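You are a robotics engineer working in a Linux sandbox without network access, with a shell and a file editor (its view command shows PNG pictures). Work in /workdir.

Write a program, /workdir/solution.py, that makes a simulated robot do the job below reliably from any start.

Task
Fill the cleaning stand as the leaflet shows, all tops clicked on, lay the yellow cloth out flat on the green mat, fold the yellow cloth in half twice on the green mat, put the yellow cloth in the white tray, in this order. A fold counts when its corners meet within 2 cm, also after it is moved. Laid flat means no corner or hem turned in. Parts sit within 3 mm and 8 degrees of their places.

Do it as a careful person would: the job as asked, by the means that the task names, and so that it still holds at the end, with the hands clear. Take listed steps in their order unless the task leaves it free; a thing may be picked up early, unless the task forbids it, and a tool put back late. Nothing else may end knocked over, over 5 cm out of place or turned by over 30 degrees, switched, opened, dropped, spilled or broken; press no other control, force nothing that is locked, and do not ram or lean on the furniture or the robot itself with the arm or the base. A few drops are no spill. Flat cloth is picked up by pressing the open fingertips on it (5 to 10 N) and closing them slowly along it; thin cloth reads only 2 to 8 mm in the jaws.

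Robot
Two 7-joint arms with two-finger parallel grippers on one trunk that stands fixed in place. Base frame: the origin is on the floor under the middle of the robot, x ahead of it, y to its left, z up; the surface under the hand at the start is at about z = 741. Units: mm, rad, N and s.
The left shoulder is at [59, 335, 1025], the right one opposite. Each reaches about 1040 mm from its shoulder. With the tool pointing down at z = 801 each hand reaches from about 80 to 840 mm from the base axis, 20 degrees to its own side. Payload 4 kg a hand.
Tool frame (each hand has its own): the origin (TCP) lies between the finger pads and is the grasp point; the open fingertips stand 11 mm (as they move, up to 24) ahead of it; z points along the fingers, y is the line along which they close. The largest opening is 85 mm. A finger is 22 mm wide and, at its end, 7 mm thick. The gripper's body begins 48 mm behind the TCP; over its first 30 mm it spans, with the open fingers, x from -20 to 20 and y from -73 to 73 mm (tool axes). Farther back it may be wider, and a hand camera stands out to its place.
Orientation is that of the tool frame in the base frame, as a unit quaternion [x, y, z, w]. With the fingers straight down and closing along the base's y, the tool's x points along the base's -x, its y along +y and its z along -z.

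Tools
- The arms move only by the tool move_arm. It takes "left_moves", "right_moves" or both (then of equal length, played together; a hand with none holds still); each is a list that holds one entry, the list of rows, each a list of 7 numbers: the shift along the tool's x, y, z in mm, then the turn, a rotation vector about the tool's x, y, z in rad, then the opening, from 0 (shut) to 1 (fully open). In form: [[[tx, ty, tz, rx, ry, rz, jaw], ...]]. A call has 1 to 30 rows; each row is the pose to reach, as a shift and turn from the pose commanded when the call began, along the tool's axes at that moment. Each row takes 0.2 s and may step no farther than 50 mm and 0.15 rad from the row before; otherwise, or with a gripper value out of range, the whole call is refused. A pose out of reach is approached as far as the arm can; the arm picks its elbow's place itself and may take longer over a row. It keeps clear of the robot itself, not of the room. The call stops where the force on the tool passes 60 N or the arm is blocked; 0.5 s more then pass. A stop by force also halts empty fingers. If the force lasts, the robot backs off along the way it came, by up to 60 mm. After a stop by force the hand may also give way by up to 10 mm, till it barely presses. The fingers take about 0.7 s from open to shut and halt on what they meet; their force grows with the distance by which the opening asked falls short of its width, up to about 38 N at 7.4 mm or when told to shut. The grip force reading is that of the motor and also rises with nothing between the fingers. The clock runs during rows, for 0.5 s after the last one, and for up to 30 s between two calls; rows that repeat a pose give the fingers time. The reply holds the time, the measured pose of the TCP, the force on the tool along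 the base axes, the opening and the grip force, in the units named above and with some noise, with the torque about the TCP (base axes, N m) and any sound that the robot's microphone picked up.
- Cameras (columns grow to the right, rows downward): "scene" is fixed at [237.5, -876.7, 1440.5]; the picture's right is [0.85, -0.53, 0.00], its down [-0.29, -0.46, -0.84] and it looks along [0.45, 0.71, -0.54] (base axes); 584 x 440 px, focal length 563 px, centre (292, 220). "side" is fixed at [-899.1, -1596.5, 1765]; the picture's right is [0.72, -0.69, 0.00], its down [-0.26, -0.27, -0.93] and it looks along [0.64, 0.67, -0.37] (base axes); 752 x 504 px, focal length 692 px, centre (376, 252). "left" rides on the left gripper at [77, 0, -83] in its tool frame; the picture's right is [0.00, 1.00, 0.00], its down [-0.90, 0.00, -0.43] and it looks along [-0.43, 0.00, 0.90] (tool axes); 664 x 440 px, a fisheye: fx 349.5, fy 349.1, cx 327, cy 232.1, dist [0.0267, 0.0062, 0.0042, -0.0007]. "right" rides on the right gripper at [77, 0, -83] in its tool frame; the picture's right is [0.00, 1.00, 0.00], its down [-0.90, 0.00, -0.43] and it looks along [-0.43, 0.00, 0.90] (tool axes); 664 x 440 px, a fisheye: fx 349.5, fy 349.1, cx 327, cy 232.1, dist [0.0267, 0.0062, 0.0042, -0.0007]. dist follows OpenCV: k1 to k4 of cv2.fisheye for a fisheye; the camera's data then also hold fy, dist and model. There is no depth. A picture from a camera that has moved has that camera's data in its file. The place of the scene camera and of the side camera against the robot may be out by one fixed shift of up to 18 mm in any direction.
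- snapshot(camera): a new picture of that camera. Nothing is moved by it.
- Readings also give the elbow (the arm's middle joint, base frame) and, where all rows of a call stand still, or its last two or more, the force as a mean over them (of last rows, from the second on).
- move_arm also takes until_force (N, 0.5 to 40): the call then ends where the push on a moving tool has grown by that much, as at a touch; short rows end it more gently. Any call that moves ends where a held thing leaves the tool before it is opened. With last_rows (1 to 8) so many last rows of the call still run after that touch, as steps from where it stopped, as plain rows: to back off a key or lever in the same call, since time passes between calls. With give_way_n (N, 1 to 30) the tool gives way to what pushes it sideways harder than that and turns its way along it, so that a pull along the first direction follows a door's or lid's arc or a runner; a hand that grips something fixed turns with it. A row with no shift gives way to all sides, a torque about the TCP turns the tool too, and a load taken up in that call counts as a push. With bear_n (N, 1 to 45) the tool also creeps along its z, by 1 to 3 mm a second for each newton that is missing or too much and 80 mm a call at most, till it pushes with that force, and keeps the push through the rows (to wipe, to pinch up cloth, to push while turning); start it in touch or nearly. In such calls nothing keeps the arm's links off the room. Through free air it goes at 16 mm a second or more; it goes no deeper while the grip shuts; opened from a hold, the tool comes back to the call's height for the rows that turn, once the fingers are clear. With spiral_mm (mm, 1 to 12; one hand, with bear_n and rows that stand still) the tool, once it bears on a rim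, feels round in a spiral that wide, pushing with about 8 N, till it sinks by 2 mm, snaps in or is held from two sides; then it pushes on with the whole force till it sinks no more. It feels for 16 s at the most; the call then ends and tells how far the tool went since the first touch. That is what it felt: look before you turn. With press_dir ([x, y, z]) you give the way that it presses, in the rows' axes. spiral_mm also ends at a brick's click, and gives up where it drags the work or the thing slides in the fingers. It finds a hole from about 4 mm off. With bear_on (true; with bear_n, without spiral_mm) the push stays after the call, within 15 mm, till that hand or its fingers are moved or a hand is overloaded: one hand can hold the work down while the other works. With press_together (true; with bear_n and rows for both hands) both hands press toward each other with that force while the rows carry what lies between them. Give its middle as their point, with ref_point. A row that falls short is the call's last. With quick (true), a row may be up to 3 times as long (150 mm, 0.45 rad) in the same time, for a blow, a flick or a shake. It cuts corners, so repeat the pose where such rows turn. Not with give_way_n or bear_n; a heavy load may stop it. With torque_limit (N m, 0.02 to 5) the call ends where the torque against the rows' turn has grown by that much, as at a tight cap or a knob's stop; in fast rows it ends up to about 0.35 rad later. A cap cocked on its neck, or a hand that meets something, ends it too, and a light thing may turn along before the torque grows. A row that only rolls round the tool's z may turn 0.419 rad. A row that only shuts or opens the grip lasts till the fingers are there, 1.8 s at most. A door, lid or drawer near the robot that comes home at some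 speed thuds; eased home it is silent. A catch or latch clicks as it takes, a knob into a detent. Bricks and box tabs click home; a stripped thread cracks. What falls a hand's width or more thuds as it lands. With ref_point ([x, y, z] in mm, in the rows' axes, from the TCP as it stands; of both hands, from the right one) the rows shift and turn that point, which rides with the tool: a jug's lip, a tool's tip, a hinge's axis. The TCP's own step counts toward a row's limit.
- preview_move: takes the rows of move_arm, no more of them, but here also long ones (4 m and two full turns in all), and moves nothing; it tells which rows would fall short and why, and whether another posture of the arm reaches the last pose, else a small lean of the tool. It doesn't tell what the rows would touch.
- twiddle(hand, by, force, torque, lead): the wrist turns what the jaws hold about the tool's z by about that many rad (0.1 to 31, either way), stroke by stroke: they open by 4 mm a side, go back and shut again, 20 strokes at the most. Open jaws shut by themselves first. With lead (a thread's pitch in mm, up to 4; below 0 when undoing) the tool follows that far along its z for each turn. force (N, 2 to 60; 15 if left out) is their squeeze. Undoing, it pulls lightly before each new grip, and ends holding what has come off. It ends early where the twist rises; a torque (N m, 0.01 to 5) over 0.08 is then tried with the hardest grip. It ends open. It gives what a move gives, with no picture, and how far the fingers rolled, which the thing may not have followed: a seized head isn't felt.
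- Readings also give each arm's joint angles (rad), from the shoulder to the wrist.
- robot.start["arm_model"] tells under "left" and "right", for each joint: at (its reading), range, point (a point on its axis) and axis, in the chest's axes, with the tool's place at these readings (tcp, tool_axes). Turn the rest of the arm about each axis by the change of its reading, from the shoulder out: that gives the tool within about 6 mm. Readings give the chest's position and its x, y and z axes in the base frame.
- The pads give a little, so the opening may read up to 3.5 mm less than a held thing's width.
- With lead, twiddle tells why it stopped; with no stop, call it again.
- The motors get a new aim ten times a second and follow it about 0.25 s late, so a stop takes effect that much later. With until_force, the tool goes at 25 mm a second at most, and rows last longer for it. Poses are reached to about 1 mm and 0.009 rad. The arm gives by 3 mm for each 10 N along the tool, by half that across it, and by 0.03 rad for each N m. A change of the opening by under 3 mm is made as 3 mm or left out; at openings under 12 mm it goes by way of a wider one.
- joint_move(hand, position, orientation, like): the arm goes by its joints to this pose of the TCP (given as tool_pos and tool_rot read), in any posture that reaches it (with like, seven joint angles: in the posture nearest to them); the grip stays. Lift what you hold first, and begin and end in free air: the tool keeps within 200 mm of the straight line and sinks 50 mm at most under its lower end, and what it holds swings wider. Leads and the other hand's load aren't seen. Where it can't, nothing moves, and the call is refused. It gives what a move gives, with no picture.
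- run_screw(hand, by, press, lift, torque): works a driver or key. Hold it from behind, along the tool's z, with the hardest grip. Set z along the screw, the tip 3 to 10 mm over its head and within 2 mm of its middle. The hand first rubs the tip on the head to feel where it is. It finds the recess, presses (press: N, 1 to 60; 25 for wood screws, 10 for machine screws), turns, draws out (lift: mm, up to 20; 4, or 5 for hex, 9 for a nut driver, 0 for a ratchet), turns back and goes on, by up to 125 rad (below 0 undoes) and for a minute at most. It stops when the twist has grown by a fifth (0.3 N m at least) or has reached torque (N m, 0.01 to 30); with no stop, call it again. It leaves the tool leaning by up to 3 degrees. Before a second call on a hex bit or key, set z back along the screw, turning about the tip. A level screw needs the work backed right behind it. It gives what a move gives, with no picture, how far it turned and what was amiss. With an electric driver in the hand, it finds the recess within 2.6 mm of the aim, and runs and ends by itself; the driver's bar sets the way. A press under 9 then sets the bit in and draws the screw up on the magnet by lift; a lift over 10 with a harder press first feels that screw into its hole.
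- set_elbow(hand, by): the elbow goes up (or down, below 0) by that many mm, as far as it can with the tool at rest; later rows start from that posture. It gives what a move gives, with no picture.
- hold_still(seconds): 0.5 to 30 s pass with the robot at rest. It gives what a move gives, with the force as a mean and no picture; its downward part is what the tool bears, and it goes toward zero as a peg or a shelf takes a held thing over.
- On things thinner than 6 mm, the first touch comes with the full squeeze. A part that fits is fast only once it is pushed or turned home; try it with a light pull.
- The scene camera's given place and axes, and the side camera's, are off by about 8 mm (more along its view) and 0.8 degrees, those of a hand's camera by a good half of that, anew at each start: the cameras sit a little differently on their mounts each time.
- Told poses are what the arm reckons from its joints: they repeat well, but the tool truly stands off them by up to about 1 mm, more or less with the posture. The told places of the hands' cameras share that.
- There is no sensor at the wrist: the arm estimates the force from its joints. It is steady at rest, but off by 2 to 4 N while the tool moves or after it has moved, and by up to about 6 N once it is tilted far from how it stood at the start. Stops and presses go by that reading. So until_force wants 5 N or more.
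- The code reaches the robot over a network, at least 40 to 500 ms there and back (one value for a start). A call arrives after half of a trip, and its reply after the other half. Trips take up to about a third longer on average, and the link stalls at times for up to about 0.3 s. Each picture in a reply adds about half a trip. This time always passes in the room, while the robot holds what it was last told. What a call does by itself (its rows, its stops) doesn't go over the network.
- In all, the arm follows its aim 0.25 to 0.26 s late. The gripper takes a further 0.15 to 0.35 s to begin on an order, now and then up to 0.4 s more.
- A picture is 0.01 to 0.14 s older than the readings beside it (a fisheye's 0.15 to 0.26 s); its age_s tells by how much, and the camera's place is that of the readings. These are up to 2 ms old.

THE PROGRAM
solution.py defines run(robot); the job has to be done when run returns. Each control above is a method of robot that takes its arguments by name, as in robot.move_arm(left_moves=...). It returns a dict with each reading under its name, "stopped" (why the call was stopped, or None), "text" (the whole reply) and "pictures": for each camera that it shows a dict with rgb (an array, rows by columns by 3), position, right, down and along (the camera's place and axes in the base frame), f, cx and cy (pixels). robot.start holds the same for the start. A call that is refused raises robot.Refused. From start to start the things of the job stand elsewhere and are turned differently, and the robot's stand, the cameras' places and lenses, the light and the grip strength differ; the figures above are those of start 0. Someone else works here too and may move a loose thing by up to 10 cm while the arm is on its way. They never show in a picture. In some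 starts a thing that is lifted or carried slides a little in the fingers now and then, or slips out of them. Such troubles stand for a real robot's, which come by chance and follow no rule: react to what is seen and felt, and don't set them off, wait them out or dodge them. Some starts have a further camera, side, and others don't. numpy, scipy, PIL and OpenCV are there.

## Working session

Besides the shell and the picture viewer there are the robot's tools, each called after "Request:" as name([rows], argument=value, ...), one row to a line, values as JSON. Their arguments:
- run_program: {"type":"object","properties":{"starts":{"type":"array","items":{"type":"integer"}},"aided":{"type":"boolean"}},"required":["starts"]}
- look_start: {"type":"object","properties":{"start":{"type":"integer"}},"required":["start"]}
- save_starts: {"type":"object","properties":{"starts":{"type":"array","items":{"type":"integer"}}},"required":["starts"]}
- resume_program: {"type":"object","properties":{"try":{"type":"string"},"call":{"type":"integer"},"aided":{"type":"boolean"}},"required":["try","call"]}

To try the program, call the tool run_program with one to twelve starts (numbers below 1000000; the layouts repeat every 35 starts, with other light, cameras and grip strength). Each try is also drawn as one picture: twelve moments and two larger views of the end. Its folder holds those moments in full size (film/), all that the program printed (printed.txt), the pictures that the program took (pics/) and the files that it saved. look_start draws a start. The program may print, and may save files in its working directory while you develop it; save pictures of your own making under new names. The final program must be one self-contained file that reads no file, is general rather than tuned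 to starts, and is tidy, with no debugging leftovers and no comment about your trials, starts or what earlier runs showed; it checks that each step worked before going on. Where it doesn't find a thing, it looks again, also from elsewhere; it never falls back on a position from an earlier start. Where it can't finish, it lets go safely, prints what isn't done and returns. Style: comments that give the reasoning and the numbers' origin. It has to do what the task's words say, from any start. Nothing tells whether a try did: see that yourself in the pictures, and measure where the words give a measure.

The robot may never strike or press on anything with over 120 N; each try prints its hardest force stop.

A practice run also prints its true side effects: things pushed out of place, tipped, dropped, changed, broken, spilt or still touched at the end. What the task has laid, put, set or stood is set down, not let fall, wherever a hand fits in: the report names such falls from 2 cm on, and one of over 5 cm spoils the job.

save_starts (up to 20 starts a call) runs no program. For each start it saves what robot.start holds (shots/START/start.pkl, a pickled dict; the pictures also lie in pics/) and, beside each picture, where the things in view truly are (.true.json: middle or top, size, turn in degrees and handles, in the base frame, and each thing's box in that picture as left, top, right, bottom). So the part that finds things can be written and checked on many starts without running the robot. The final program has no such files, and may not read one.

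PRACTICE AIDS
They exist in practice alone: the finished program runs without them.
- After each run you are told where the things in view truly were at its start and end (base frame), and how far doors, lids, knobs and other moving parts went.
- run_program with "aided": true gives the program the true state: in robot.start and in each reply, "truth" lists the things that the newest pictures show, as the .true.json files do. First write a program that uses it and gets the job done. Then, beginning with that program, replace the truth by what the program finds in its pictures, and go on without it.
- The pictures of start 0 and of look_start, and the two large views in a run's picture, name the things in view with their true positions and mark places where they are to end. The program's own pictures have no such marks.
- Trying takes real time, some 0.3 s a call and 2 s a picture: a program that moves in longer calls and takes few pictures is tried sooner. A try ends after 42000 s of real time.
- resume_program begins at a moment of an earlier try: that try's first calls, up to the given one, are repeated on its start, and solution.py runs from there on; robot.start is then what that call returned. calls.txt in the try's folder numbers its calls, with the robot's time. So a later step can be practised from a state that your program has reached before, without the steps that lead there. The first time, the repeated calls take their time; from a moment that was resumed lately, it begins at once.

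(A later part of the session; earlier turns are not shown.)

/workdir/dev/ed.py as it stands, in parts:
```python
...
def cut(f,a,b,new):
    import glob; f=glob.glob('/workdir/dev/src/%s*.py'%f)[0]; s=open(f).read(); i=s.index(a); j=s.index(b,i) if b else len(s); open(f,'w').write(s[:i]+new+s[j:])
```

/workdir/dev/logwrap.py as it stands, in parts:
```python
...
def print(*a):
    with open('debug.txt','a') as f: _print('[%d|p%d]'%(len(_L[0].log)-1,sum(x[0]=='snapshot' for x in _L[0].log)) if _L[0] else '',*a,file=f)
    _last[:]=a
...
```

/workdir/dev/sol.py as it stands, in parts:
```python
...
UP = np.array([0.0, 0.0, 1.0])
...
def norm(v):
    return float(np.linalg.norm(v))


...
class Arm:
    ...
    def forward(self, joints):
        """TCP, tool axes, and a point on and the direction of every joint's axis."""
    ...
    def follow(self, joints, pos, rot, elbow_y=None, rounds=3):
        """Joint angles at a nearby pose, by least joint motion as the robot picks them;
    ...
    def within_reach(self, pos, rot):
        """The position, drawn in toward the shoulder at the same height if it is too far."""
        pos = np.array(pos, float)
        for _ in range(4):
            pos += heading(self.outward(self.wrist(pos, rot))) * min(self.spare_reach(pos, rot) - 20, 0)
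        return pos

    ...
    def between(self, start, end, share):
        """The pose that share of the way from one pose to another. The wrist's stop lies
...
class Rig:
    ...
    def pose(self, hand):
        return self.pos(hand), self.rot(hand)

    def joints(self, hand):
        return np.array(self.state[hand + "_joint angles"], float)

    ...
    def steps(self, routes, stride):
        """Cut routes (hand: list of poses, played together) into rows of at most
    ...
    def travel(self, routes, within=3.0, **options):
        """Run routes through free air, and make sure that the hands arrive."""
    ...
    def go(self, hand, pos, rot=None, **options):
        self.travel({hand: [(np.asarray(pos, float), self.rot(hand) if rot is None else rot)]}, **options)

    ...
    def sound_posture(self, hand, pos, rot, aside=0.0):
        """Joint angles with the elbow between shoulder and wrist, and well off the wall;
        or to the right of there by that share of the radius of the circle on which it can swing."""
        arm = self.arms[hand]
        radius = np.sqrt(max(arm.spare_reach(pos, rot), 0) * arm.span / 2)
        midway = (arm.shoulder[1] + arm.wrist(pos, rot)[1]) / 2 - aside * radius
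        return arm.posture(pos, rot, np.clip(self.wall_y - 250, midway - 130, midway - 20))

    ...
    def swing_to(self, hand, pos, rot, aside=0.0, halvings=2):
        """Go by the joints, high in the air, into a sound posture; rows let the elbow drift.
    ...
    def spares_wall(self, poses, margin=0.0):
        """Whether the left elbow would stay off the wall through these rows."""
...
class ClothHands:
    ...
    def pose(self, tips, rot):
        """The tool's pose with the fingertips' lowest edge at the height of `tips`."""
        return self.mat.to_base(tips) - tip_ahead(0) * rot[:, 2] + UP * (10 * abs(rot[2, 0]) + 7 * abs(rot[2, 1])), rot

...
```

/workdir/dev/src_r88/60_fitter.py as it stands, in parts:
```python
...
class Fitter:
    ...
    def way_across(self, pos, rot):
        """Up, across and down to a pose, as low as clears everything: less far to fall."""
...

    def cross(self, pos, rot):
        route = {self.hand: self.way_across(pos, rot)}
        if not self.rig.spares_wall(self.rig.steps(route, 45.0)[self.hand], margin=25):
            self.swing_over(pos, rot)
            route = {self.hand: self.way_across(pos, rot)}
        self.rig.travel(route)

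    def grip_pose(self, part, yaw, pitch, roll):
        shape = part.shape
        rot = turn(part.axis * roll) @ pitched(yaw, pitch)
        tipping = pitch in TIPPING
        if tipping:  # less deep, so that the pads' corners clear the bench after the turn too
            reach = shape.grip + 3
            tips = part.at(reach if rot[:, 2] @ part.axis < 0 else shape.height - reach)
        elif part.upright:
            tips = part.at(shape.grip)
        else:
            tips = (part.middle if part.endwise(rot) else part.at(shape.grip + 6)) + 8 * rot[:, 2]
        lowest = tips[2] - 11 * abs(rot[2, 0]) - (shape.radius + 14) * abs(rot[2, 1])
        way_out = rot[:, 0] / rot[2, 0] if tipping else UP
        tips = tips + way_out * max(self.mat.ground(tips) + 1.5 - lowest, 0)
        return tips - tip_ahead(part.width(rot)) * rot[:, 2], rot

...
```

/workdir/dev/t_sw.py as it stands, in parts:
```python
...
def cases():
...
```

```bash
cd /workdir/dev; cat > t_sw3.py <<'E'
from t_sw import *
import builtins; print=builtins.print
for n,(tag,k,rig,goal,cal) in enumerate(cases()):
    if goal[0][2]>900: continue
    arm=rig.arms['left']; j=rig.joints('left'); rig.wall_y=cal[1]+551-10
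    st=rig.pose('left'); st=(st[0]+25*UP,st[1]); goal=(goal[0]+15*UP,goal[1]); j=arm.follow(j,*st)
    B=[];E=[];Z=[0];W=[]
    for s in np.linspace(0,1,6):
        p=arm.between(st,goal,s)
        for u in np.linspace(max(s-0.2,0),s,6): j=arm.follow(j,*arm.between(st,goal,u)); W.append(j[5])
        y=arm.forward(j)[2][3,1]; E.append(y-(rig.wall_y-95))
        if y>rig.wall_y-220:
            like=rig.sound_posture('left',*p)
            d=np.array([arm.forward(j+(like-j)*u)[0]-p[0] for u in np.linspace(0,1,9)])
            B.append(np.linalg.norm(d,axis=1).max()); Z.append(d[:,2].min()); j=like
        else: B.append(-1)
    print(tag,'z',np.round(min(Z)),'B',np.round(B),'over',np.round(max(E)),'minj6 %.2f'%min(W))
E
python3 t_sw3.py
```

```text
062_start31 z -1.0 B [-1.  2.  2.  2.  2.  1.] over -104.0 minj6 1.29
062_start39 z -2.0 B [1. 3. 2. 2. 2. 2.] over -110.0 minj6 0.86
062_start40 z -3.0 B [-1. -1.  3.  4.  4.  3.] over -97.0 minj6 1.32
062_start44 z -5.0 B [-1. -1. -1.  8.  4.  2.] over -77.0 minj6 1.07
062_start45 z -11.0 B [13. -1. -1. -1. -1.  2.] over -43.0 minj6 0.67
062_start45 z -2.0 B [-1. -1.  4.  3.  2.  2.] over -85.0 minj6 1.24
062_start47 z -5.0 B [-1. -1. -1. 10.  2.  4.] over -87.0 minj6 0.92
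062_start48 z -2.0 B [-1. -1.  3.  3.  2.  1.] over -100.0 minj6 0.74
069_start49 z -1.0 B [-1. -1. -1.  3.  2.  1.] over -101.0 minj6 0.34
069_start51 z -4.0 B [-1.  5.  2.  1.  1.  1.] over -88.0 minj6 1.13
069_start53 z -4.0 B [-1. -1. -1.  9.  3.  2.] over -80.0 minj6 0.54
069_start54 z -5.0 B [-1. -1. -1.  7.  3.  4.] over -93.0 minj6 1.06
069_start55 z -2.0 B [-1.  4. -1.  3. -1.  2.] over -100.0 minj6 1.53
069_start56 z -3.0 B [-1. -1.  4. -1.  4. -1.] over -100.0 minj6 1.33
069_start58 z -5.0 B [-1. -1.  9.  2.  1. -1.] over -76.0 minj6 0.05
069_start58 z -2.0 B [-1. -1.  4.  3.  3.  2.] over -91.0 minj6 1.23
069_start59 z -3.0 B [-1.  5.  2.  1. -1.  2.] over -91.0 minj6 1.42
069_start60 z -14.0 B [-1. -1. -1. 23. -1.  4.] over -47.0 minj6 0.09
074_start64 z -2.0 B [-1. -1. -1.  4.  4.  2.] over -90.0 minj6 0.84
074_start67 z -5.0 B [-1. -1. -1.  9.  2.  3.] over -84.0 minj6 1.30
074_start68 z -2.0 B [-1. -1. -1.  4.  4.  2.] over -91.0 minj6 1.00
074_start68 z -4.0 B [-1. -1.  8.  4.  2.  1.] over -80.0 minj6 0.48
074_start69 z -5.0 B [-1. -1. -1. 10.  2.  2.] over -89.0 minj6 1.18
074_start69 z -10.0 B [-1. -1. 17. -1.  5.  1.] over -93.0 minj6 0.33
074_start71 z -2.0 B [-1.  3.  1.  2.  1.  1.] over -114.0 minj6 1.03
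074_start76 z -1.0 B [-1.  2. -1.  1. -1.  2.] over -104.0 minj6 0.95
074_start78 z -7.0 B [-1. -1. -1. -1. 14.  2.] over -64.0 minj6 0.57
074_start78 z -3.0 B [-1.  4. -1.  5.  1.  1.] over -84.0 minj6 0.95
074_start95 z -12.0 B [-1. -1. -1. 20. -1.  4.] over -56.0 minj6 0.09
075_start104 z -5.0 B [-1. -1. -1. 10. -1.  8.] over -63.0 minj6 1.19
075_start104 z -9.0 B [-1. -1. 16. -1.  5.  1.] over -95.0 minj6 0.33
075_start111 z -1.0 B [-1.  2. -1.  1. -1.  2.] over -104.0 minj6 0.96
075_start113 z -3.0 B [ 6. -1.  6.  1.  1.  1.] over -84.0 minj6 0.86
075_start130 z -13.0 B [-1. -1. -1. 23. -1.  4.] over -48.0 minj6 0.10
075_start73 z -2.0 B [-1. -1. -1. -1.  3.  1.] over -96.0 minj6 0.78
075_start84 z -1.0 B [-1. -1. -1.  3.  2.  1.] over -103.0 minj6 0.34
075_start91 z -3.0 B [-1. -1.  2. -1.  4. -1.] over -101.0 minj6 1.38
075_start93 z -5.0 B [-1. -1.  9.  2.  1. -1.] over -73.0 minj6 0.03
075_start93 z -2.0 B [-1. -1.  4.  3.  3.  2.] over -93.0 minj6 1.23
075_start99 z -2.0 B [-1. -1. -1.  4.  4.  2.] over -89.0 minj6 0.84
088_start65 z -1.0 B [1. 2. 2. 1. 1. 1.] over -110.0 minj6 0.94
088_start66 z -1.0 B [-1.  2.  2.  2.  2.  1.] over -107.0 minj6 1.32
088_start80 z -10.0 B [12. -1. -1. -1.  1. -1.] over -44.0 minj6 0.58
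088_start80 z -2.0 B [-1. -1.  4.  2.  2.  2.] over -88.0 minj6 1.27
088_start82 z -5.0 B [-1. -1. -1.  8.  1.  4.] over -89.0 minj6 0.96
088_start95 z -13.0 B [-1. -1. -1. 21. -1.  4.] over -53.0 minj6 0.10
```

```bash
cd /workdir/dev; cat > /tmp/e.py <<'E'
import sys; sys.path.insert(0,'/workdir/dev')
from ed import *
cut('60','    def cross(self, pos, rot):','    def grip_pose(','''    def cross(self, pos, rot):
        """Go to a pose. Where rows would let the elbow drift to the wall, it is swung back at
        each stage; the tool sways by up to 25 mm meanwhile, so the stages are that much higher."""
        rig, hand, way = self.rig, self.hand, self.way_across(pos, rot)
        if not rig.spares_wall(rig.steps({hand: way}, 45.0)[hand], margin=25):
            print('staged') #DEV
            for stage, stage_rot in way[1:-2]:
                rig.go(hand, self.arm.within_reach(stage + 25 * UP, stage_rot), stage_rot, within=15)
                rig.swing_to(hand, *rig.pose(hand))
            way = way[-3:]
        rig.travel({hand: way})

''')
E
python3 /tmp/e.py; cat ed.py; sed -n '/def cross/,/def grip_pose/p' src/60_fitter.py; cat e28.py res.sh e20.py; cat src/90_main.py
```

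```text
def sub(f,a,b):
    import glob; f=glob.glob('/workdir/dev/src/%s*.py'%f)[0]; s=open(f).read(); assert s.count(a)==1,(f,a,s.count(a)); open(f,'w').write(s.replace(a,b))
def cut(f,a,b,new):
    import glob; f=glob.glob('/workdir/dev/src/%s*.py'%f)[0]; s=open(f).read(); i=s.index(a); j=s.index(b,i) if b else len(s); open(f,'w').write(s[:i]+new+s[j:])
    def cross(self, pos, rot):
        """Go to a pose. Where rows would let the elbow drift to the wall, it is swung back at
        each stage; the tool sways by up to 25 mm meanwhile, so the stages are that much higher."""
        rig, hand, way = self.rig, self.hand, self.way_across(pos, rot)
        if not rig.spares_wall(rig.steps({hand: way}, 45.0)[hand], margin=25):
            print('staged') #DEV
            for stage, stage_rot in way[1:-2]:
                rig.go(hand, self.arm.within_reach(stage + 25 * UP, stage_rot), stage_rot, within=15)
                rig.swing_to(hand, *rig.pose(hand))
            way = way[-3:]
        rig.travel({hand: way})

    def grip_pose(self, part, yaw, pitch, roll):
def main(robot):
    rig=Rig(robot); B=Bench(find_mat(rig)); F=Fitter(rig,B); F.survey(); gp=F.grip_pose
    for sh in (DROPPER_CAP,NOZZLE):
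        for want in ((0,-0.15,0.3),(-0.45,),(0.55,)):
            def forced(part,yaw,pitch,roll):
                pos,rot=gp(part,yaw,pitch,roll); return (pos if part.endwise(rot) and pitch in want else pos+[0,2000,0]),rot
            F.grip_pose=forced
            try: F.put_in_place(sh); rig.look('left'); print('RESULT',sh.name,want,ERR(B.loose[sh]))
            except Trouble as t: print('TROUBLE',sh.name,want,t); F.grip_pose=gp; F.recover(1)
#!/bin/bash
# res.sh RUN:START exp.py : build with that run's calibration embedded
cd /workdir; python3 - "$1" > dev/_res.py <<'P'
import sys,pickle; sys.path.insert(0,'dev')
from pics import *
t=sys.argv[1]; s=log(t)[0][2]; m,mo=pickle.load(open(rundir(t)+'/cal.pkl','rb'))
print('''
def setup(robot):
    robot.start=dict(robot.start); robot.start['arm_model']=%r; robot.log[0][2]['arm_model']=robot.start['arm_model']
    rig=Rig(robot); mat=Mat(*%r); rig.mounts={h:np.array(v) for h,v in %r.items()}
    rig.wall_y = min(mat.to_base([x, WALL, 0])[1] for x in (-450, -150)); SAVE(mat,rig.mounts)
    for h in HANDS: rig.jaws[h]=0 if rig.opening(h)<12 else rig.opening(h)
    return rig,mat
'''%(s['arm_model'],m.tolist(),{h:v.tolist() for h,v in mo.items()}))
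P
dev/build.sh dev/_res.py "${@:2}"
TIME_LIMIT=2400
def main(robot): final_run(robot)

# ---------------------------------------------------------------- the whole job

def survey_mat(rig, x, y):
    """Look for the mat round that place, and calibrate both hand cameras on it from several sides."""
    bench_z = 741.0  # as given; the fit finds the true height
    park(rig, "right")
    mat = rough_mat([rig.look_at("left", np.array([x, y, bench_z]), 420, pitched(-0.6, 0.3))], bench_z)
    views = []
    for hand, side in (("left", 1), ("right", -1)):
        for distance, yaw, lean in ((370, -2.2, 0.2), (290, -1.2, 0.35), (390, 0, 0.1), (250, 0, 0.4), (330, 1.2, 0.1)):
            target = mat.centre + [-40, 50 * side, 0]
            out = rig.arms[hand].outward(target)
            views.append(rig.look_at(hand, target, distance, tool_rot(out + side * yaw, lean * heading(out))))
            mat = rough_mat(views, bench_z) if len(views) > 2 else mat
        park(rig, hand)
    mat, rig.mounts = calibrate(views, mat)
    rig.wall_y = min(mat.to_base([x, WALL, 0])[1] for x in (-450, -150))
    # The left hand does the fine work: close views of one edge pin its camera down at that range.
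    edge = mat.to_base([-mat.half, 0, 0])
    for yaw in (2.0, 0.0, -2.0):
        rig.swing_to("left", edge + 170 * UP, tool_rot(rig.arms["left"].outward(edge) + yaw))
        rig.go("left", edge + 65 * UP)
        views.append(rig.look("left"))
        rig.go("left", edge + 170 * UP, within=10)
    mat, rig.mounts = calibrate(views, mat)
    print('mat', mat.centre, np.degrees(mat.yaw), mat.half * 2, *[m * [1, 1, 1, 57, 57, 57, 100] for m in rig.mounts.values()], np.median(abs(calibrate.fit.fun))); SAVE(mat, rig.mounts) #DEV
    return mat


def find_mat(rig):
    """First straight ahead, then elsewhere on the bench."""
    for x, y in ((600, 0), (620, 200), (600, -180), (760, 60)):
        with contextlib.suppress(Trouble):
            return survey_mat(rig, x, y)
    raise Trouble("the green mat is not in view")


def run(robot):
    rig = Rig(robot)
    to_do = ["fill the cleaning stand", "spread, fold and put away the yellow cloth"]
    try:
        bench = Bench(find_mat(rig))
        Fitter(rig, bench).fill()
        to_do.pop(0)
        print('STAND DONE') #DEV
        Folder(rig, bench).finish()
        print("Done.")
    except Trouble as trouble:
        print(f"Not done: {'; '.join(to_do)}. Reason: {trouble}.")
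    park_both(rig)
```

```bash
cd /workdir/dev; cat src/80_folder.py
```

```text
# ---------------------------------------------------------------- spreading and folding

MARGIN = 14.0  # from the middle of a finger to the cloth's edge beside it: half its width and 3 mm
OVERHANG = 25.0  # enough of the strip beyond the bench's edge to be gripped; more would droop too far
CLOTH_STEPS = 40  # five will do when all goes well
STRIP_Y = -40.0  # where the strip is laid: the left hand stays well off the stand


class Folder:
    """Spreads, folds and puts away the cloth. Places are in the mat's axes."""

    def __init__(self, rig, bench):
        self.rig, self.mat, self.hands = rig, bench.mat, ClothHands(rig, bench)
        self.place = np.array([-80.0, -370.0, 0.0])  # where to look first
        self.folds = 0  # how often the cloth was folded since it lay flat
        self.shakes = self.lays = 0  # how often it was shaken out, and laid again since
        self.ironings = 0  # a ripple in a corner that outlasts them has to be put up with
        self.open_corner = None  # where the second fold was to bring all corners together
        self.towed_way = None  # once it is on its way to the tray: from its middle to where both folds meet

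    def look(self):
        park(self.rig, "left")
        patch = self.hands.see(self.place)
        self.place = patch.middle
        return patch

    def find_tray(self):
        """Look from two sides, and from more if that doesn't show it."""
        views = []
        for x, y, yaw in ((200, -320, -0.5), (200, -320, 0.3), (100, -430, -0.9), (260, -200, 0.0)):
            views.append(self.rig.look_at("right", self.mat.to_base([x, y, 0]), 380, pitched(self.mat.yaw + yaw, 0.75), 0.36))
            if len(views) > 1 and (tray := search_tray(views, self.mat)):
                return tray
        raise Trouble("the white tray is not in view")

    def lay_abreast(self, end, way, hang, drag, half=0.0, yaw=0.0, left_lower=0.0):
        """Lift the cloth with both hands until it hangs free, turn to face `yaw`, stretch it to twice
        `half` if it is held closer, and lay it out toward `way`; the hands' middle ends at `end`."""
        hands = self.hands
        middle, apart, facing = hands.grips()
        hands.carry({hand: [(at_height(hands.tips(hand), max(90, middle[2])), hands.yaw(hand), 0)] for hand in HANDS})
        top, *path = laying_path(np.array(end, float), way, hang, drag)
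        places = np.linspace(at_height(middle, max(middle[2], top[2])), top, 7)
        hands.carry_abreast(list(zip(places, np.linspace(facing, yaw, 7))), apart)
        hands.widen(half)
        half = hands.grips()[1] if half > apart else apart
        print('abreast', half, *[self.rig.force(h) for h in HANDS]); CLOTH_(self.mat, 'hang') #DEV
        hands.carry_abreast([(place, yaw) for place in path], half, 25, left_lower)
        self.place = at_height(end - way * hang / 3, 0)

    def take_hold(self, patch):
        """Get the cloth into the right hand by as few layers as can be: layers that are crushed
        together stay puckered. Best is a smooth place, else a heap's rim."""
        hands, (smooth, radius) = self.hands, patch.smooth_place()
        heaped = radius < 52
        tips = [patch.outline[np.argmax(patch.outline @ heading(2.0 - 1.3 * k))] for k in range(5 * heaped)]
        spots = [(tip + 30 * patch.inward(tip), bearing(patch.inward(tip))) for tip in tips]
        poses = []
        for spot, way in spots + [(smooth, 0.8 * self.shakes), (patch.middle, 0.0)]:
            with contextlib.suppress(Trouble):
                yaws = sorted(wrap(way + np.array([0, np.pi])), key=lambda yaw: abs(yaw + 0.3))
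                poses.append(hands.pinch_pose("right", spot, yaws))
        if not poses:
            raise Trouble("there is no place to take hold of the cloth")
        pos, rot = poses[self.shakes % len(poses)]
        self.shakes += 1
        hands.approach(patch, {"right": (pos, rot)}, 0)
        self.rig.go("right", pos + 12 * UP, rot, stride=12)
        if not (heaped and hands.shut_on("right")):  # a pleat that stands up needs no pressing
            hands.gather({"right": (pos, rot)})
        hands.carry({"right": [(at_height(place, z), hands.yaw("right"), 0)
                               for place, z in ((hands.tips("right"), 70), (patch.middle, 300))]})

    def shake_out(self, patch):
        """Passed from hand to hand by whatever hangs lowest, the cloth untangles and comes to hang by two
        opposite corners. Whatever fails after that, one hand keeps its corner, and the passing goes on."""
        hands = self.hands
        self.folds, self.towed_way, self.lays = 0, None, 0
        self.take_hold(patch)
        for attempt in range(5):
            if self.rig.state['time_s'] > TIME_LIMIT: raise Trouble('dev time limit') #DEV
            if firm := "left" in hands.holding:  # only a corner that was taken in the air is sure to stand a pull
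                hands.hand_over("right")
            hands.hand_over("left")
            if hands.grips()[1] > 135 and self.rig.opening("left") < 2.6:  # it hung long, and this is one layer
                try:
                    hands.widen(190 * firm)
                    self.change_to_next_corner(attempt)
                    # Taken in the air, the left corner curls, and its side hangs that much shorter.
                    return self.lay_flat(25, half=CLOTH / 2 - 24, left_lower=55)
                except Trouble as trouble:
                    print('TROUBLE', trouble) #DEV
                    if not hands.keep_one_hold():
                        raise
        raise Trouble("the cloth stays tangled")

    def change_to_next_corner(self, attempt):
        """Laid out by two opposite corners, the cloth is a triangle of two layers. The right hand
        changes over to its apex, which is a neighbour of the left hand's corner."""
        hands, held = self.hands, np.array([10.0, 165.0, 0.0])
        # It starts low and in front of the bench: drawn up over the edge, the apex can't be tucked under.
        self.lay_abreast(held - hands.grips()[1] * LEFT + (TRAY_RIM + 5) * UP, AHEAD, 140, 190)
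        hands.release(["right"])
        patch = hands.see(held - [75, 225, 0], whole=False)
        corner = patch.next_corner(held)
        along = corner.edges[1]
        print('next', corner.tip, corner.flaw, norm(corner.tip - held), along @ unit(held - corner.tip)) #DEV
        if corner.flaw > 2 + attempt / 2:  # if no better one comes, a blunt one has to do
            raise Trouble("no second corner lies open")
        grip = corner.tip + MARGIN * along + (6 + PINCH / 2) * across(-along)
        hands.pinch(patch, {"right": hands.pinch_pose("right", grip, bearing(-along) + np.array([0, 0.3, 0.6, 0.9]))}, 0)

    def poses_abreast(self, left, right, shift, turns=None):
        """For a pinch with both hands at the ends of a line, moved by `shift`. Each hand's camera stands
        that turn off the way which the pair faces: if not given, outward, but never toward the wrists' stops."""
        along = unit(left - right)
        facing = bearing(-across(along))
        turns = turns or ((np.pi / 2, -np.pi / 2) if abs(facing) < 0.6 else [-np.copysign(np.pi / 2, facing)] * 2)
        grips = (left - MARGIN * along + shift, right + MARGIN * along + shift)
        poses = {hand: self.hands.pinch_pose(hand, grip, [facing + own]) for hand, grip, own in zip(HANDS, grips, turns)}
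        if abs(facing) > 1.9 or not self.rig.arms_fit(poses):
            raise Trouble("the arms would be in each other's way")
        return poses

    def lay_flat(self, y=0.0, **hold):
        """Lay the cloth, held by two corners, toward the robot and on over the bench's edge, where the
        pinched hem falls out by its weight. Then draw it back onto the mat, pressing on its far corners.
        One hand or the other has it all the time, so it can't slide off the bench."""
        hands = self.hands
        self.lay_abreast([BENCH_FRONT - 30, y, 20], -AHEAD, 245, 130, **hold)
        hands.release(["left"])
        patch = hands.see([-140, y + 70, 0], whole=False, hand="left")
        if patch.area < 0.4 * CLOTH ** 2:
            raise Trouble("the cloth lies doubled")
        inner = patch.grid[patch.depth > 21]
        right = inner[np.argmax(inner @ (AHEAD - LEFT))]
        crowding = np.maximum(180 - np.linalg.norm(inner - right, axis=1), 0)  # the hands need that much room
        corner = patch.farthest(AHEAD + LEFT)
        if tucked := corner.flaw > 0.8:  # pressed, a corner that is tucked under would stay so for good
            crowding += np.maximum(70 - np.linalg.norm(inner - corner.tip, axis=1), 0)
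        starts = {"left": inner[np.argmax(inner @ (AHEAD + LEFT) - 20 * crowding)], "right": right}
        spin, goals = 0.0, {hand: (CLOTH / 2 - 22) * (AHEAD + side * LEFT) - 30 * AHEAD for hand, side in SIDES.items()}
        if tucked or norm(starts["left"] - right) < 0.72 * CLOTH:
            # A side is turned in. The right one is swung round to where both hands can take it.
            spin = np.clip(-0.42 - bearing(right - hands.tips("right")), -0.8, 0)
            span = turn(spin * UP) @ (starts["left"] - right)
            goals["right"] = np.array([min(73, 150 - span[0]), -138, 0])  # the left hand reaches no farther
            goals["left"] = goals["right"] + span
        print('tug', starts, goals, spin) #DEV
        poses = {hand: hands.pose(start, turn(-spin * UP) @ hands.pinch_pose(hand, goals[hand], [0, -0.8], 15)[1])
                 for hand, start in starts.items()}
        for hand, pose in poses.items():
            if hand in hands.holding:
                hands.release([hand])
            hands.approach(patch, {hand: pose}, 0, 0)
            hands.touch(hand, *pose)
        hands.slide({hand: goals[hand] - starts[hand] for hand in HANDS},
                    [(share, 0, 0) for share in (0, 0, *np.linspace(0, 1, 20), 1, 1)], spin, bear_n=6)
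        self.place = -30 * AHEAD

    def spread(self, patch):
        """One step toward a flat cloth: it is laid again from one of its edges, ironed, or else shaken out."""
        self.folds, self.towed_way, self.lays = 0, None, self.lays + 1
        plans = []
        for left, right in patch.true_edges():
            side = (right - left) / CLOTH
            # Best is an edge of full length; the right one turns the cloth, so other corners hang free next.
            merit = across(side)[1] + 15 * min(norm(side), 0.97)
            with contextlib.suppress(Trouble):
                plans.append((merit, self.poses_abreast(left, right, (8 + PINCH / 2) * unit(across(side)))))
        print('edges', [round(bearing(across(b - a)), 1) for a, b in patch.true_edges()]) #DEV
        # The near corners have just hung free, and two more layings open the far ones, unless they are puckered.
        worst = max(patch.four_corners()[:2 if self.lays < 3 else 4], key=patch.flaw_at)
        if (not plans or self.lays == 3) and patch.area > 0.93 * CLOTH ** 2 and patch.flaw_at(worst) > 1:
            print('IRON') #DEV
            self.ironings += 1
            self.hands.iron(patch, worst)
        elif not plans or self.lays > 5 or patch.area < 0.55 * CLOTH ** 2:
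            self.shake_out(patch)
        else:
            _, poses = max(plans, key=lambda plan: plan[0])
            print('facing %.1f' % bearing(across((poses['right'][0] - poses['left'][0]) @ self.mat.rot))) #DEV
            self.hands.pinch(patch, poses)
            self.lay_flat()

    def fold_once(self, patch):
        """Lifted by its middle line, the cloth hangs in two equal halves. It is laid on the mat so, with
        an end of that strip toward the robot, and then drawn on till this end is over the bench's edge."""
        hands = self.hands
        near_left, near_right, far_right, far_left = (corner.point for corner in patch.four_corners())
        hands.pinch(patch, self.poses_abreast((near_left + far_left) / 2, (near_right + far_right) / 2, 0, [-np.pi / 2] * 2))
        end = np.array([BENCH_FRONT - OVERHANG + CLOTH / 2, STRIP_Y - CLOTH / 4 + PINCH / 2, 8])
        self.lay_abreast(end + [85, 85, 0], -LEFT, (CLOTH - PINCH) / 2, 70, yaw=np.pi / 2)
        self.rig.fingers(HANDS, [0] * 5)  # time to settle
        # The lower half lags as it is drawn along; the last stretch, straight across, brings it back in line.
        hands.carry_abreast([(end + 35 * LEFT, np.pi / 2), (end, np.pi / 2)], hands.grips()[1], stride=25)
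        self.place = at_height(end + CLOTH / 6 * LEFT, 0)
        # The fold stands between the fingers; as they open, the rear ones tip it over.
        hands.slide(dict.fromkeys(HANDS, -LEFT),
                    [(2, 0, 20), (6, 0, 40), (14, 0, 60), (24, 0, 60), (34, 2, 60), (44, 10, 60), (48, 30, 60)])

    def fold_again(self, patch):
        """From both sides the hands take the strip's overhanging end by its faces, which is the one sure way
        to get both layers, and turn it over onto the far end by rolling their wrists."""
        rig, mat, hands, way = self.rig, self.mat, self.hands, -patch.box()[1]
        corners = dict(zip(("right", "left"), (corner.point for corner in patch.four_corners()[2:])))

        def pose(hand, inside, z, opening, angle=0.0, forward=0.0, dip=0.47):
            """With the lower fingertip that far inside the strip's side, after that much of the half turn."""
            side, share = SIDES[hand], (1 - np.cos(angle)) / 2
            run = (corners[hand][0] - BENCH_FRONT + 23) / way[0]  # the fingers' links pass the bench with 3 mm to spare
            tip = corners[hand] + (share * (2 * run - CLOTH) - run + forward) * way - side * inside * across(way)
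            tip += share * np.array([-6, 3, 0])  # the upper half creeps forward as it settles, and to the right when towed
            dip += 0.25 * (angle / np.pi - np.sin(angle))  # as little as keeps the hand off the bench
            rot = (turn((mat.yaw + share * bearing(way)) * UP) @ turn(side * dip * AHEAD) @ turn(angle * LEFT)
                   @ np.column_stack([AHEAD, side * UP, -side * LEFT]))
            return mat.to_base(tip + z * UP) + rot @ [0, np.copysign(opening / 2, rot[2, 1]), -tip_ahead(opening)], rot

        def move(stages):
            return rig.send({hand: [(*rig.row_to(hand, *pose(hand, *stage)), rig.jaws[hand] if hands.holding else stage[2])
                                    for stage in stages + stages[-1:] * 2] for hand in HANDS})

        # The wrists go down first: level with the shoulders, they would be too near to them.
        way_in = {hand: [pose(hand, -70, 80, 60, forward=55), pose(hand, -60, 50, 60, forward=40, dip=0.1),
                         pose(hand, -60, 50, 60, dip=0.1)] for hand in HANDS}
        arc = [(31, 5 + 11 * angle / np.pi + 100 * np.sin(angle), TWO_LAYERS, angle) for angle in np.linspace(0, np.pi, 27)[1:]]
        for hand in ("right", "left"):
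            rig.jaws[hand] = 60
            rig.swing_to(hand, *way_in[hand][0])
        rig.travel(way_in, stride=25, within=1.5)
        try:
            rig.travel({hand: [pose(hand, -35, -40, 60), pose(hand, 26, -40, 60)] for hand in HANDS}, stride=10, until_force=14)
            [rig.look(h) for h in HANDS] #DEV
            # The lower fingers lift the end off the bench; pressed down past its edge, it would buckle.
            move([(26, 5 - 45 * opening / 60, opening) for opening in np.linspace(54, TWO_LAYERS, 10)])
            print('faces', [(rig.opening(h), rig.state[h + '_gripper_force']) for h in HANDS]); CLOTH_(mat, 'shut') #DEV
            hands.holding = set(HANDS)
            hands.tighten()
            if ARC_TEST: n = ARC_TEST.pop(); move(arc[:n]); move(arc[n - 1::-1]); raise Trouble('test abort') #DEV
            if move(arc) or not hands.has_hold():  # laid back, the end can be taken again
                move(arc[np.argmin([norm(pose("right", *stage)[0] - rig.pos("right")) for stage in arc])::-1])
                raise Trouble("the strip's end slipped from the fingers")
        except Trouble:
            hands.holding = set()
            rig.fingers(HANDS, [60])
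            rig.play({hand: [(rig.pos(hand) - 70 * rig.rot(hand)[:, 2], rig.rot(hand)), *way_in[hand][::-1]] for hand in HANDS}, 20)
            raise
        print('flipped', [(rig.opening(h), rig.force(h)) for h in HANDS]); CLOTH_(mat, 'flipped') #DEV
        hands.holding = set()
        move([(31, 16, opening, np.pi) for opening in (12, 20, 28, 36, 36, 36)])
        [rig.look(h) for h in HANDS]; CLOTH_(mat, 'opened', False) #DEV
        move([(inside, 16, 36, np.pi) for inside in np.linspace(31, -45, 12)])
        hands.lift(HANDS)
        self.place = (corners["left"] + corners["right"]) / 2 - CLOTH / 4 * way
        self.open_corner = corners["left"]

    def put_away(self, patch):
        """Hung up, the folded cloth would fall open. So it is towed, lying, by the corner where all its
        layers are joined. It follows like a trailer of 100 mm, which runs 0.12 rad askew."""
        hands, (centre, yaw) = self.hands, self.hands.tray
        corner = patch.farthest(self.towed_way).point
        way = unit(corner - patch.middle)
        first = corner - (PINCH + 100) * way
        diagonal = min(yaw + np.pi / 4 * np.array([-3, -1, 1]), key=lambda angle: abs(angle - bearing(centre - first)))
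        final, height, end = diagonal + 0.12, TRAY_RIM + 30, centre + 41 * heading(diagonal + 0.27)
        # In a far tray the hand has to lean, and the cloth then lies farther out. That leaves room to spare the arm's reach.
        lean = yaw_and_lean(hands.reaching("right", end, tool_rot(0))[1])[1] @ self.mat.rot
        last = end - 50 * norm(lean) * lean - 100 * heading(final)
        course = bearing(last - first) if norm(last - first) > 120 else bearing(way)
        stages = ([(first, angle, 20 + 28 * (norm(last - first) < 250)) for angle in np.linspace(bearing(way), course, 5)]
                  + [(axle, course, height) for axle in np.linspace(first, last, 8)[1:]]
                  + [(last, angle, height - 5) for angle in np.linspace(course, final, 4)[1:]] + [(last, final, 22)])
        hands.pinch_corner(patch, corner, -way)
        print('tow', np.degrees([bearing(way), course, diagonal]), lean, (hands.tips("right") - corner) @ way) #DEV
        try:
            hands.carry({"right": [(axle + 100 * heading(angle) + z * UP, angle + np.pi / 2, 0)
                                   for axle, angle, z in stages]}, stride=8)  # any faster, the rim shifts the layers
        finally:
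            self.towed_way = heading(hands.yaw("right") - np.pi / 2)
            self.place = at_height(hands.tips("right"), 0) - 60 * self.towed_way
        print('towed'); self.rig.look('right'); CLOTH_(self.mat, 'towed', False) #DEV
        hands.release(["right"], 30)

    def is_strip(self, patch):
        """Whether the first fold is good, its far corners lying as one, and has its end over the bench's edge."""
        overhangs = [BENCH_FRONT + CLOTH - corner.point[0] for corner in patch.four_corners()[2:]]
        print('overhangs', overhangs) #DEV
        return (patch.is_rectangle(CLOTH - 4, CLOTH / 2, less=24) and patch.creases() < 200
                and patch.four_corners()[3].flaw < 1 and np.allclose(overhangs, OVERHANG + 1, atol=9))

    def is_folded(self, patch):
        """Whether the second fold is good: square, smooth, and with no corner beyond the others."""
        beyond = patch.four_corners()[3].point - self.open_corner
        print('beyond', beyond) #DEV
        return patch.is_rectangle(CLOTH / 2, CLOTH / 2) and patch.creases() < 200 and beyond.max() < 17

    def stayed_folded(self, patch):
        """Whether the tow has left the folds whole. Layers that shift by 20 mm make a notch in the open corner."""
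        return (patch.is_rectangle(CLOTH / 2, CLOTH / 2, less=25, more=12, share=0.85)
                and patch.farthest(-self.towed_way).flaw < 1.25)

    def step(self, afresh):
        """Look at the cloth and do what comes next; tells whether all is done."""
        if self.hands.tray is None or self.folds == 2:
            park(self.rig, "left")
            self.hands.tray = self.find_tray()
        patch = self.look()
        on_mat = square_radius(patch.outline, np.zeros(3), 0) < self.mat.half + 5
        if afresh:
            self.shake_out(patch)
        elif self.towed_way is not None and self.stayed_folded(patch):
            print('in tray', square_radius(patch.outline, *self.hands.tray) - TRAY / 2) #DEV
            if square_radius(patch.outline, *self.hands.tray) < TRAY / 2 + 5:
                return True
            self.put_away(patch)
        elif self.folds == 2 and on_mat and self.is_folded(patch):
            self.towed_way = -AHEAD - LEFT
            self.put_away(patch)
        elif self.folds == 1 and self.is_strip(patch):
            self.fold_again(patch)
            self.folds = 2
        elif on_mat and patch.is_flat(self.ironings):
            print('FLAT', patch.creases()) #DEV
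            self.fold_once(patch)
            self.folds = 1
        else:
            self.spread(patch)
        return False

    def finish(self):
        setbacks = 0  # in a row; after three, the cloth is taken up afresh
        for _ in range(CLOTH_STEPS):
            try:
                print('=====', self.folds, self.rig.state['time_s']) #DEV
                if self.step(afresh=setbacks > 2):
                    return
                setbacks = 0
            except Trouble as trouble:
                print('TROUBLE', trouble) #DEV
                setbacks += 1
                self.hands.let_go()
                if setbacks > 7:
                    raise
            if self.rig.state['time_s'] > TIME_LIMIT: raise Trouble('dev time limit') #DEV
        raise Trouble("the cloth takes too many tries")
```

```bash
cd /workdir/dev; python3 t_tow5.py 88; python3 t_droop.py 88; cat t_tow5.py t_droop.py; python3 cs.py 88
```

```text
-18 88:95 25 [-133.  -44.  -68.]  303.5, -277.5,    S21>15 [6. 2.] [ 4. -5.] #159  [151. 149.] [148. 148. 141. 151.] [0.5 0.4 0.9 0.5]
-16 88:92 22 [-133.  -47.  -71.]  269., -333.,   S8>8 [-1. -0.] [-1.  1.] #112  [151. 148.] [148. 151. 127. 148.] [0.2 0.4 1.3 0.3]
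22 88:79 9 [-132.  -57.  -42.]  233., -330.,   S12>10 [2. 8.] [-0. -1.] #165  [156. 151.] [149. 142. 144. 152.] [0.3 0.4 1.  1.8]
27 88:66 31 [-134.  -66.  -45.]  167., -345.,   S9>16 [-3. -1.] [ -1. -10.] #126  [159. 149.] [148. 129. 139. 159.] [0.3 0.3 1.9 2. ]
28 88:80 10 [-133.  -56.  -35.]  246.5, -327. ,    S9>9 [4. 0.] [-2. -2.] #108  [151. 151.] [149. 150. 147. 147.] [0.3 0.4 0.4 0.3]
35 88:65 30 [-134.  -51.  -22.]  284., -306.,   S10>11 [-6. -2.] [-2.  2.] #134  [154. 149.] [149. 150. 124. 153.] [0.3 0.3 0.8 0.7]
39 88:74 4 [-133.  -57.  -25.]  239. , -322.5,    S10>11 [-2.  4.] [ 2. -7.] #137  [152. 149.] [146. 143. 136. 148.] [0.3 0.2 1.3 0.3]
50 88:75 5 [-133.  -71.  -28.]  164., -354.,   S16>16 [ 1. -2.] [0. 2.] #124  [151. 151.] [149. 145. 136. 150.] [0.2 0.3 1.  0.6]
55 88:81 11 [-133.  -59.  -11.]  239. , -331.5,    S12>13 [-4.  0.] [-1. -3.] #106  [153. 149.] [149. 148. 142. 151.] [0.2 0.4 0.5 0.4]
57 88:82 12 [-134.  -64.  -13.]  206. , -328.5,    S9>14 [-2. -1.] [-3. -5.] #136  [152. 149.] [149. 150. 133. 151.] [0.2 0.4 0.8 0.5]
88:95 oh 26/26 far [23 26] near [[-261 33 -21] [-265 40 -18]] shut [[-271 34 14] [-271 39 18]] F2.4 end [[11 1 19] [-5 8 17]] S21
88:81 oh 26/28 far [25 26] near [[-260 35 -19] [-267 39 -14]] shut [[-268 31 13] [-269 35 16]] F1.3 end [[-6 1 10] [-3 3 4]] S11
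88:75 oh 25/26 far [24 25] near [[-264 33 -18] [-270 40 -11]] shut [[-271 33 14] [-272 40 18]] F8.3 end [[12 6 6] [13 11 0]] S17
88:80 oh 23/24 far [24 26] near [[-265 35 -14] [-269 40 -12]] shut [[-269 32 12] [-272 37 15]] F3.7 end [[4 -2 8] [7 1 2]] S9
88:82 oh 24/26 far [25 27] near [[-265 33 -14] [-269 39 -8]] shut [[-269 30 11] [-270 36 16]] F43.8 end [[0 -4 9] [0 4 3]] S10
88:92 oh 23/26 far [24 27] near [[-264 33 -14] [-266 39 -14]] shut [[-269 31 12] [-270 37 16]] F2.6 end [[1 0 5] [3 5 3]] S6
88:65 oh 25/26 far [26 28] near [[-263 36 -13] [-264 40 -12]] shut [[-265 35 12] [-266 38 15]] F9.8 end [[-5 2 5] [-3 3 3]] S7
88:66 oh 25/25 far [25 28] near [[-263 38 -13] [-265 42 -13]] shut [[-267 34 13] [-268 38 16]] F12.4 end [[-2 -1 9] [-1 2 8]] S9
88:74 oh 26/23 far [30 23] near [[-261 37 -12] [-271 39 -4]] shut [[-267 31 12] [-273 34 15]] F0.7 end  S298
88:79 oh 23/24 far [24 27] near [[-266 33 -12] [-267 39 -10]] shut [[-269 33 14] [-269 38 18]] F10.8 end [[4 8 5] [4 11 4]] S12
88:74 oh 25/24 far [29 22] near [[-266 34 -8] [-269 31 0]] shut [[-267 33 14] [-268 35 16]] F8.7 end [[-5 3 8] [-4 7 6]] S10
88:83 oh 27/22 far [28 29] near [[-267 35 -7] [-264 41 -2]] shut [[-267 35 18] [-263 40 21]] F15.1 end [[9 9 13] [-1 13 15]] S29
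import re,ast,glob,sys,numpy as np
from sol import *
np.set_printoptions(precision=0,suppress=True,linewidth=220)
def cor(l): return np.array(ast.literal_eval(re.search(r'\[\[.*\]\]',l)[0]),float)
def spread(c): return max(norm(a-b) for a in c for b in c)
out=[]
for run in sys.argv[1:]:
  for d in sorted(glob.glob('/workdir/runs/%03d_start*'%int(run))):
    r,s=re.findall(r'(\d+)_start(\d+)',d)[0]; tag='%d:%s'%(int(r),s)
    D=open(d+'/debug.txt').read().split('\n')
    for k,l in enumerate(D):
        if '] tow [' not in l: continue
        a=np.array(re.search(r'tow \[(.*?)\]',l)[1].split(),float)
        try:
            c0=cor(D[k-1]); j=next(i for i in range(k,len(D)) if '] patch' in D[i]); c1=cor(D[j+1])
        except Exception: continue
        R=turn(UP*np.radians(a[2]-a[0]))
        d0=(c0[1]+c0[2]-c0[0]-c0[3])/2; 
        top=np.argsort(c0[:,2]+1e-3*np.arange(4)); 
        f=lambda c:(c[top[2:]].mean(0)-c[top[:2]].mean(0))
        tr=[x for x in D[:k] if '] tray' in x][-1]
        out.append((a[2]+7-a[1],tag,int(s)%35,a,re.search(r'\(\[(.*?)\]',tr)[1][:-4],'S%.0f>%.0f'%(spread(c0),spread(c1)),f(c0)[:2],(f(c1)@R-f(c0))[:2],'#%d'%(int(re.match(r'\[\d+\|p(\d+)',D[j])[1])-1),D[j].split('box')[1]))
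for o in sorted(out,key=lambda o:o[0]): _=sys.stdout.write('%.0f '%o[0]+' '.join(map(str,o[1:]))+'\n')
import re,glob,sys,ast,numpy as np
O=[]
for run in sys.argv[1:]:
  for d in sorted(glob.glob('/workdir/runs/%03d_start*'%int(run))):
    r,s=re.findall(r'(\d+)_start(\d+)',d)[0]; D=open(d+'/debug.txt').read().split('\n')
    C=lambda l:np.array(ast.literal_eval(re.search(r'\[\[.*\]\]',l).group()))
    for k,l in enumerate(D):
        if '] faces' not in l: continue
        j=max(i for i in range(k) if '] overhangs' in D[i]); oh=[float(x) for x in re.findall(r'\(([-\d.]+)\)',D[j])]
        c0=C(D[j-1]); c1=C(D[k+1]); near=np.argsort(c0[:,0])[:2]; near=near[np.argsort(c1[near,2])]; far=np.argsort(c0[:,0])[2:]; far=far[np.argsort(c0[far,2])]
        nx=[i for i in range(k,len(D)) if 'CLOTH  [' in D[i]]
        c2=C(D[nx[0]]) if nx else c0
        S=max(np.linalg.norm(a-b) for a in c2 for b in c2)
        O.append((c0[near,2].min(),'%s:%s oh %.0f/%.0f far %s near %s shut %s F%s end %s S%d'%(int(r),s,*oh,c0[far,0],c0[near].tolist(),c1[near].tolist(),re.findall(r'[\d.]+',l.split('faces')[1])[1],(c2[near]-c2[far[0]]).tolist() if S<99 else '',S)))
for _,o in sorted(O): print(o.replace(', ',' '))
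65: stand(1 troubles) | .29#83 r2.5 l2.5 c305 .47#93 !(no second corner lies open) r1.9 c319 l1.9 c316 .61#109 P1.9 .74#112 | .98#113 FLAT P2.5/2.5 | .50#119 oh25/26 R(3,3,0.97,0) F3.1:9.8/3.1:2.7 | .25#128 S8 R(-0.5,6,0.98,0) E4.0 S10 | .24#134 S11 R(6,0.5,0.93,0) in3 Done.
66: stand(0 troubles) | .29#73 r1.7 l1.7 c308 .46#84 !(no second corner lies open) r2.1 c302 l2.1 c304 .56#101 P2.3 .77#104 | .99#105 FLAT P2.3/2.3 | .49#111 oh25/25 R(1.,4,0.97,0) F2.7:12.4/2.7:2.4 | .25#120 S9 R(-2,4,0.99,0) E3.1 S9 | .25#126 S16 R(10,0.5,0.93,0) in-11 Done.
74: stand(0 troubles) | .21#77 r2.1 l3.6 c186 r2.1 c213 l1.5 c361 .55#101 P2.5 .70#104 | .95#105 f1.3 P6.5/11.2 .79#111 | 1.00#112 FLAT P2.5/2.5 | .50#118 oh26/23 R(8,3,0.96,0) F3.6:0.7/2.5:10.1 !(e strip's end slipped from the fingers) | .49#122 oh25/24 R(9,3,0.95,0) F2.9:8.7/3.2:2.5 | .26#131 S10 R(3,8,0.96,0) E7.2 S10 | .25#137 S11 R(3,0.97,0.96,0) in-28 Done.
75: stand(0 troubles) | .23#71 r2.4 l2.4 c303 .47#83 !(no second corner lies open) r2.0 c324 l2.0 c312 .61#99 P2.4 .79#102 | 1.00#103 FLAT P2.4/2.4 | .50#109 oh25/26 R(2,4,0.97,0) F2.8:8.3/3.2:1.4 | .26#118 S17 R(5,10,0.96,0) E4.8 S16 | .25#124 S16 R(3,2,0.96,0) in-20 Done.
79: stand(4 troubles) | .28#114 r2.3 l2.1 c297 .48#123 !(no second corner lies open) r2.1 c323 l2.1 c331 .68#140 P2.1 .79#143 | .99#144 FLAT P2.3/2.3 | .50#150 oh23/24 R(5,4,0.97,0) F2.8:10.8/3.2:2.3 | .26#159 S12 R(2,10,0.96,0) E4.8 S12 | .25#165 S10 R(7,2,0.95,0) in-11 Done.
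80: stand(0 troubles) | .24#74 r2.4 l2.0 c293 .42#83 P2.4 .77#86 | 1.00#87 FLAT P2.4/2.4 | .50#93 oh23/24 R(5,4,0.97,0) F3.2:3.7/2.4:10.1 | .26#102 S9 R(3,7,0.96,0) E4.8 S9 | .25#108 S9 R(2,2,0.98,0) in-22 Done.
81: stand(0 troubles) | .23#71 r2.9 l2.0 c304 .48#81 P2.3 .79#84 | .99#85 FLAT P2.3/2.3 | .50#91 oh26/28 R(3,4,0.96,0) F3.2:1.3/2.9:3.0 | .26#100 S12 R(1,5,0.98,0) E5.2 S12 | .25#106 S13 R(4,0.78,0.97,0) in-6 Done.
82: stand(1 troubles) | .31#84 r0.0 P2.0 l2.0 c312 .47#95 !(no second corner lies open) r2.0 c309 l2.0 c299 .50#111 P2.4 .78#114 | .99#115 FLAT P2.4/2.4 | .50#121 oh24/26 R(6,4,0.97,0) F2.4:43.8/2.7:3.2 | .26#130 S10 R(0.5,6,0.98,0) E5.3 S9 | .25#136 S14 R(3,0.9,0.96,0) in-11 Done.
83: stand(1 troubles) | .25#83 r3.3 l2.0 c294 .43#92 P2.6 .63#95 | .85#96 f1.2 P3.3/8.9 .65#102 | 1.01#103 FLAT P2.3/2.6 | .51#109 oh25/40 R(7,14,0.91,0) P2.0 l2.0 c243 r2.0 c307 l1.7 c306 .39#135 P2.3 .55#138 | .87#139 f1.5 P6.9/5.0 .76#145 | .99#146 FLAT P2.3/2.6 | .51#152 oh21/13 R(17,0.47,0.96,0) P9.6 l1.7 c308 .55#163 P2.3 .74#166 | .99#167 FLAT P2.3/2.3 | .49#173 oh23/17 R(7,0.31,0.97,179) P2.0 l2.0 c234 r2.0 c327 l2.0 c317 .68#199 P2.3 .80#202 | .99#203 FLAT P2.3/2.6 | .49#209 oh27/22 R(4,0.02,0.97,80) F2.3:15.1/2.6:6.7 | .26#218 S30 R(0.97,13,0.95,2) E5.3 S20 NOT:he yellow cloth. Reason: dev time limit.
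92: stand(1 troubles) | .33#77 r0.0 P2.1 l2.1 c324 .45#87 P2.3 .78#90 | 1.00#91 FLAT P2.3/2.3 | .50#97 oh23/26 R(6,4,0.97,0) F3.1:2.6/2.3:42.1 | .26#106 S7 R(2,6,0.98,0) E3.6 S8 | .25#112 S8 R(2,-0.1,0.97,0) in-12 Done.
94: | | | | | | | | | | | !(commanded pose is now the measured one) | !(lower nozzle is no longer where it was) | !(lower nozzle is no longer where it was) | !(lower nozzle is no longer where it was) | !(lower nozzle is no longer where it was) | !(lower nozzle is no longer where it was) | !(lower nozzle is no longer where it was) NOT:blower nozzle is no longer where it was.
95: stand(0 troubles) | .27#73 r2.3 l2.0 c291 .43#83 !(no second corner lies open) r2.0 c309 l2.0 c302 .57#101 P4.3 !(the cloth is not in the fingers) r2.0 c310 l1.7 c327 .56#118 P4.0 !(the cloth is not in the fingers) r2.0 c309 l1.7 c317 .60#134 P2.0 .77#137 | .99#138 FLAT P2.3/2.3 | .49#144 oh26/26 R(-2,2,0.98,0) F3.3:2.4/2.6:3.0 | .26#153 S22 R(4,10,0.94,0) E5.0 S21 | .25#159 S15 R(2,0.6,0.97,0) in-16 Done.
```

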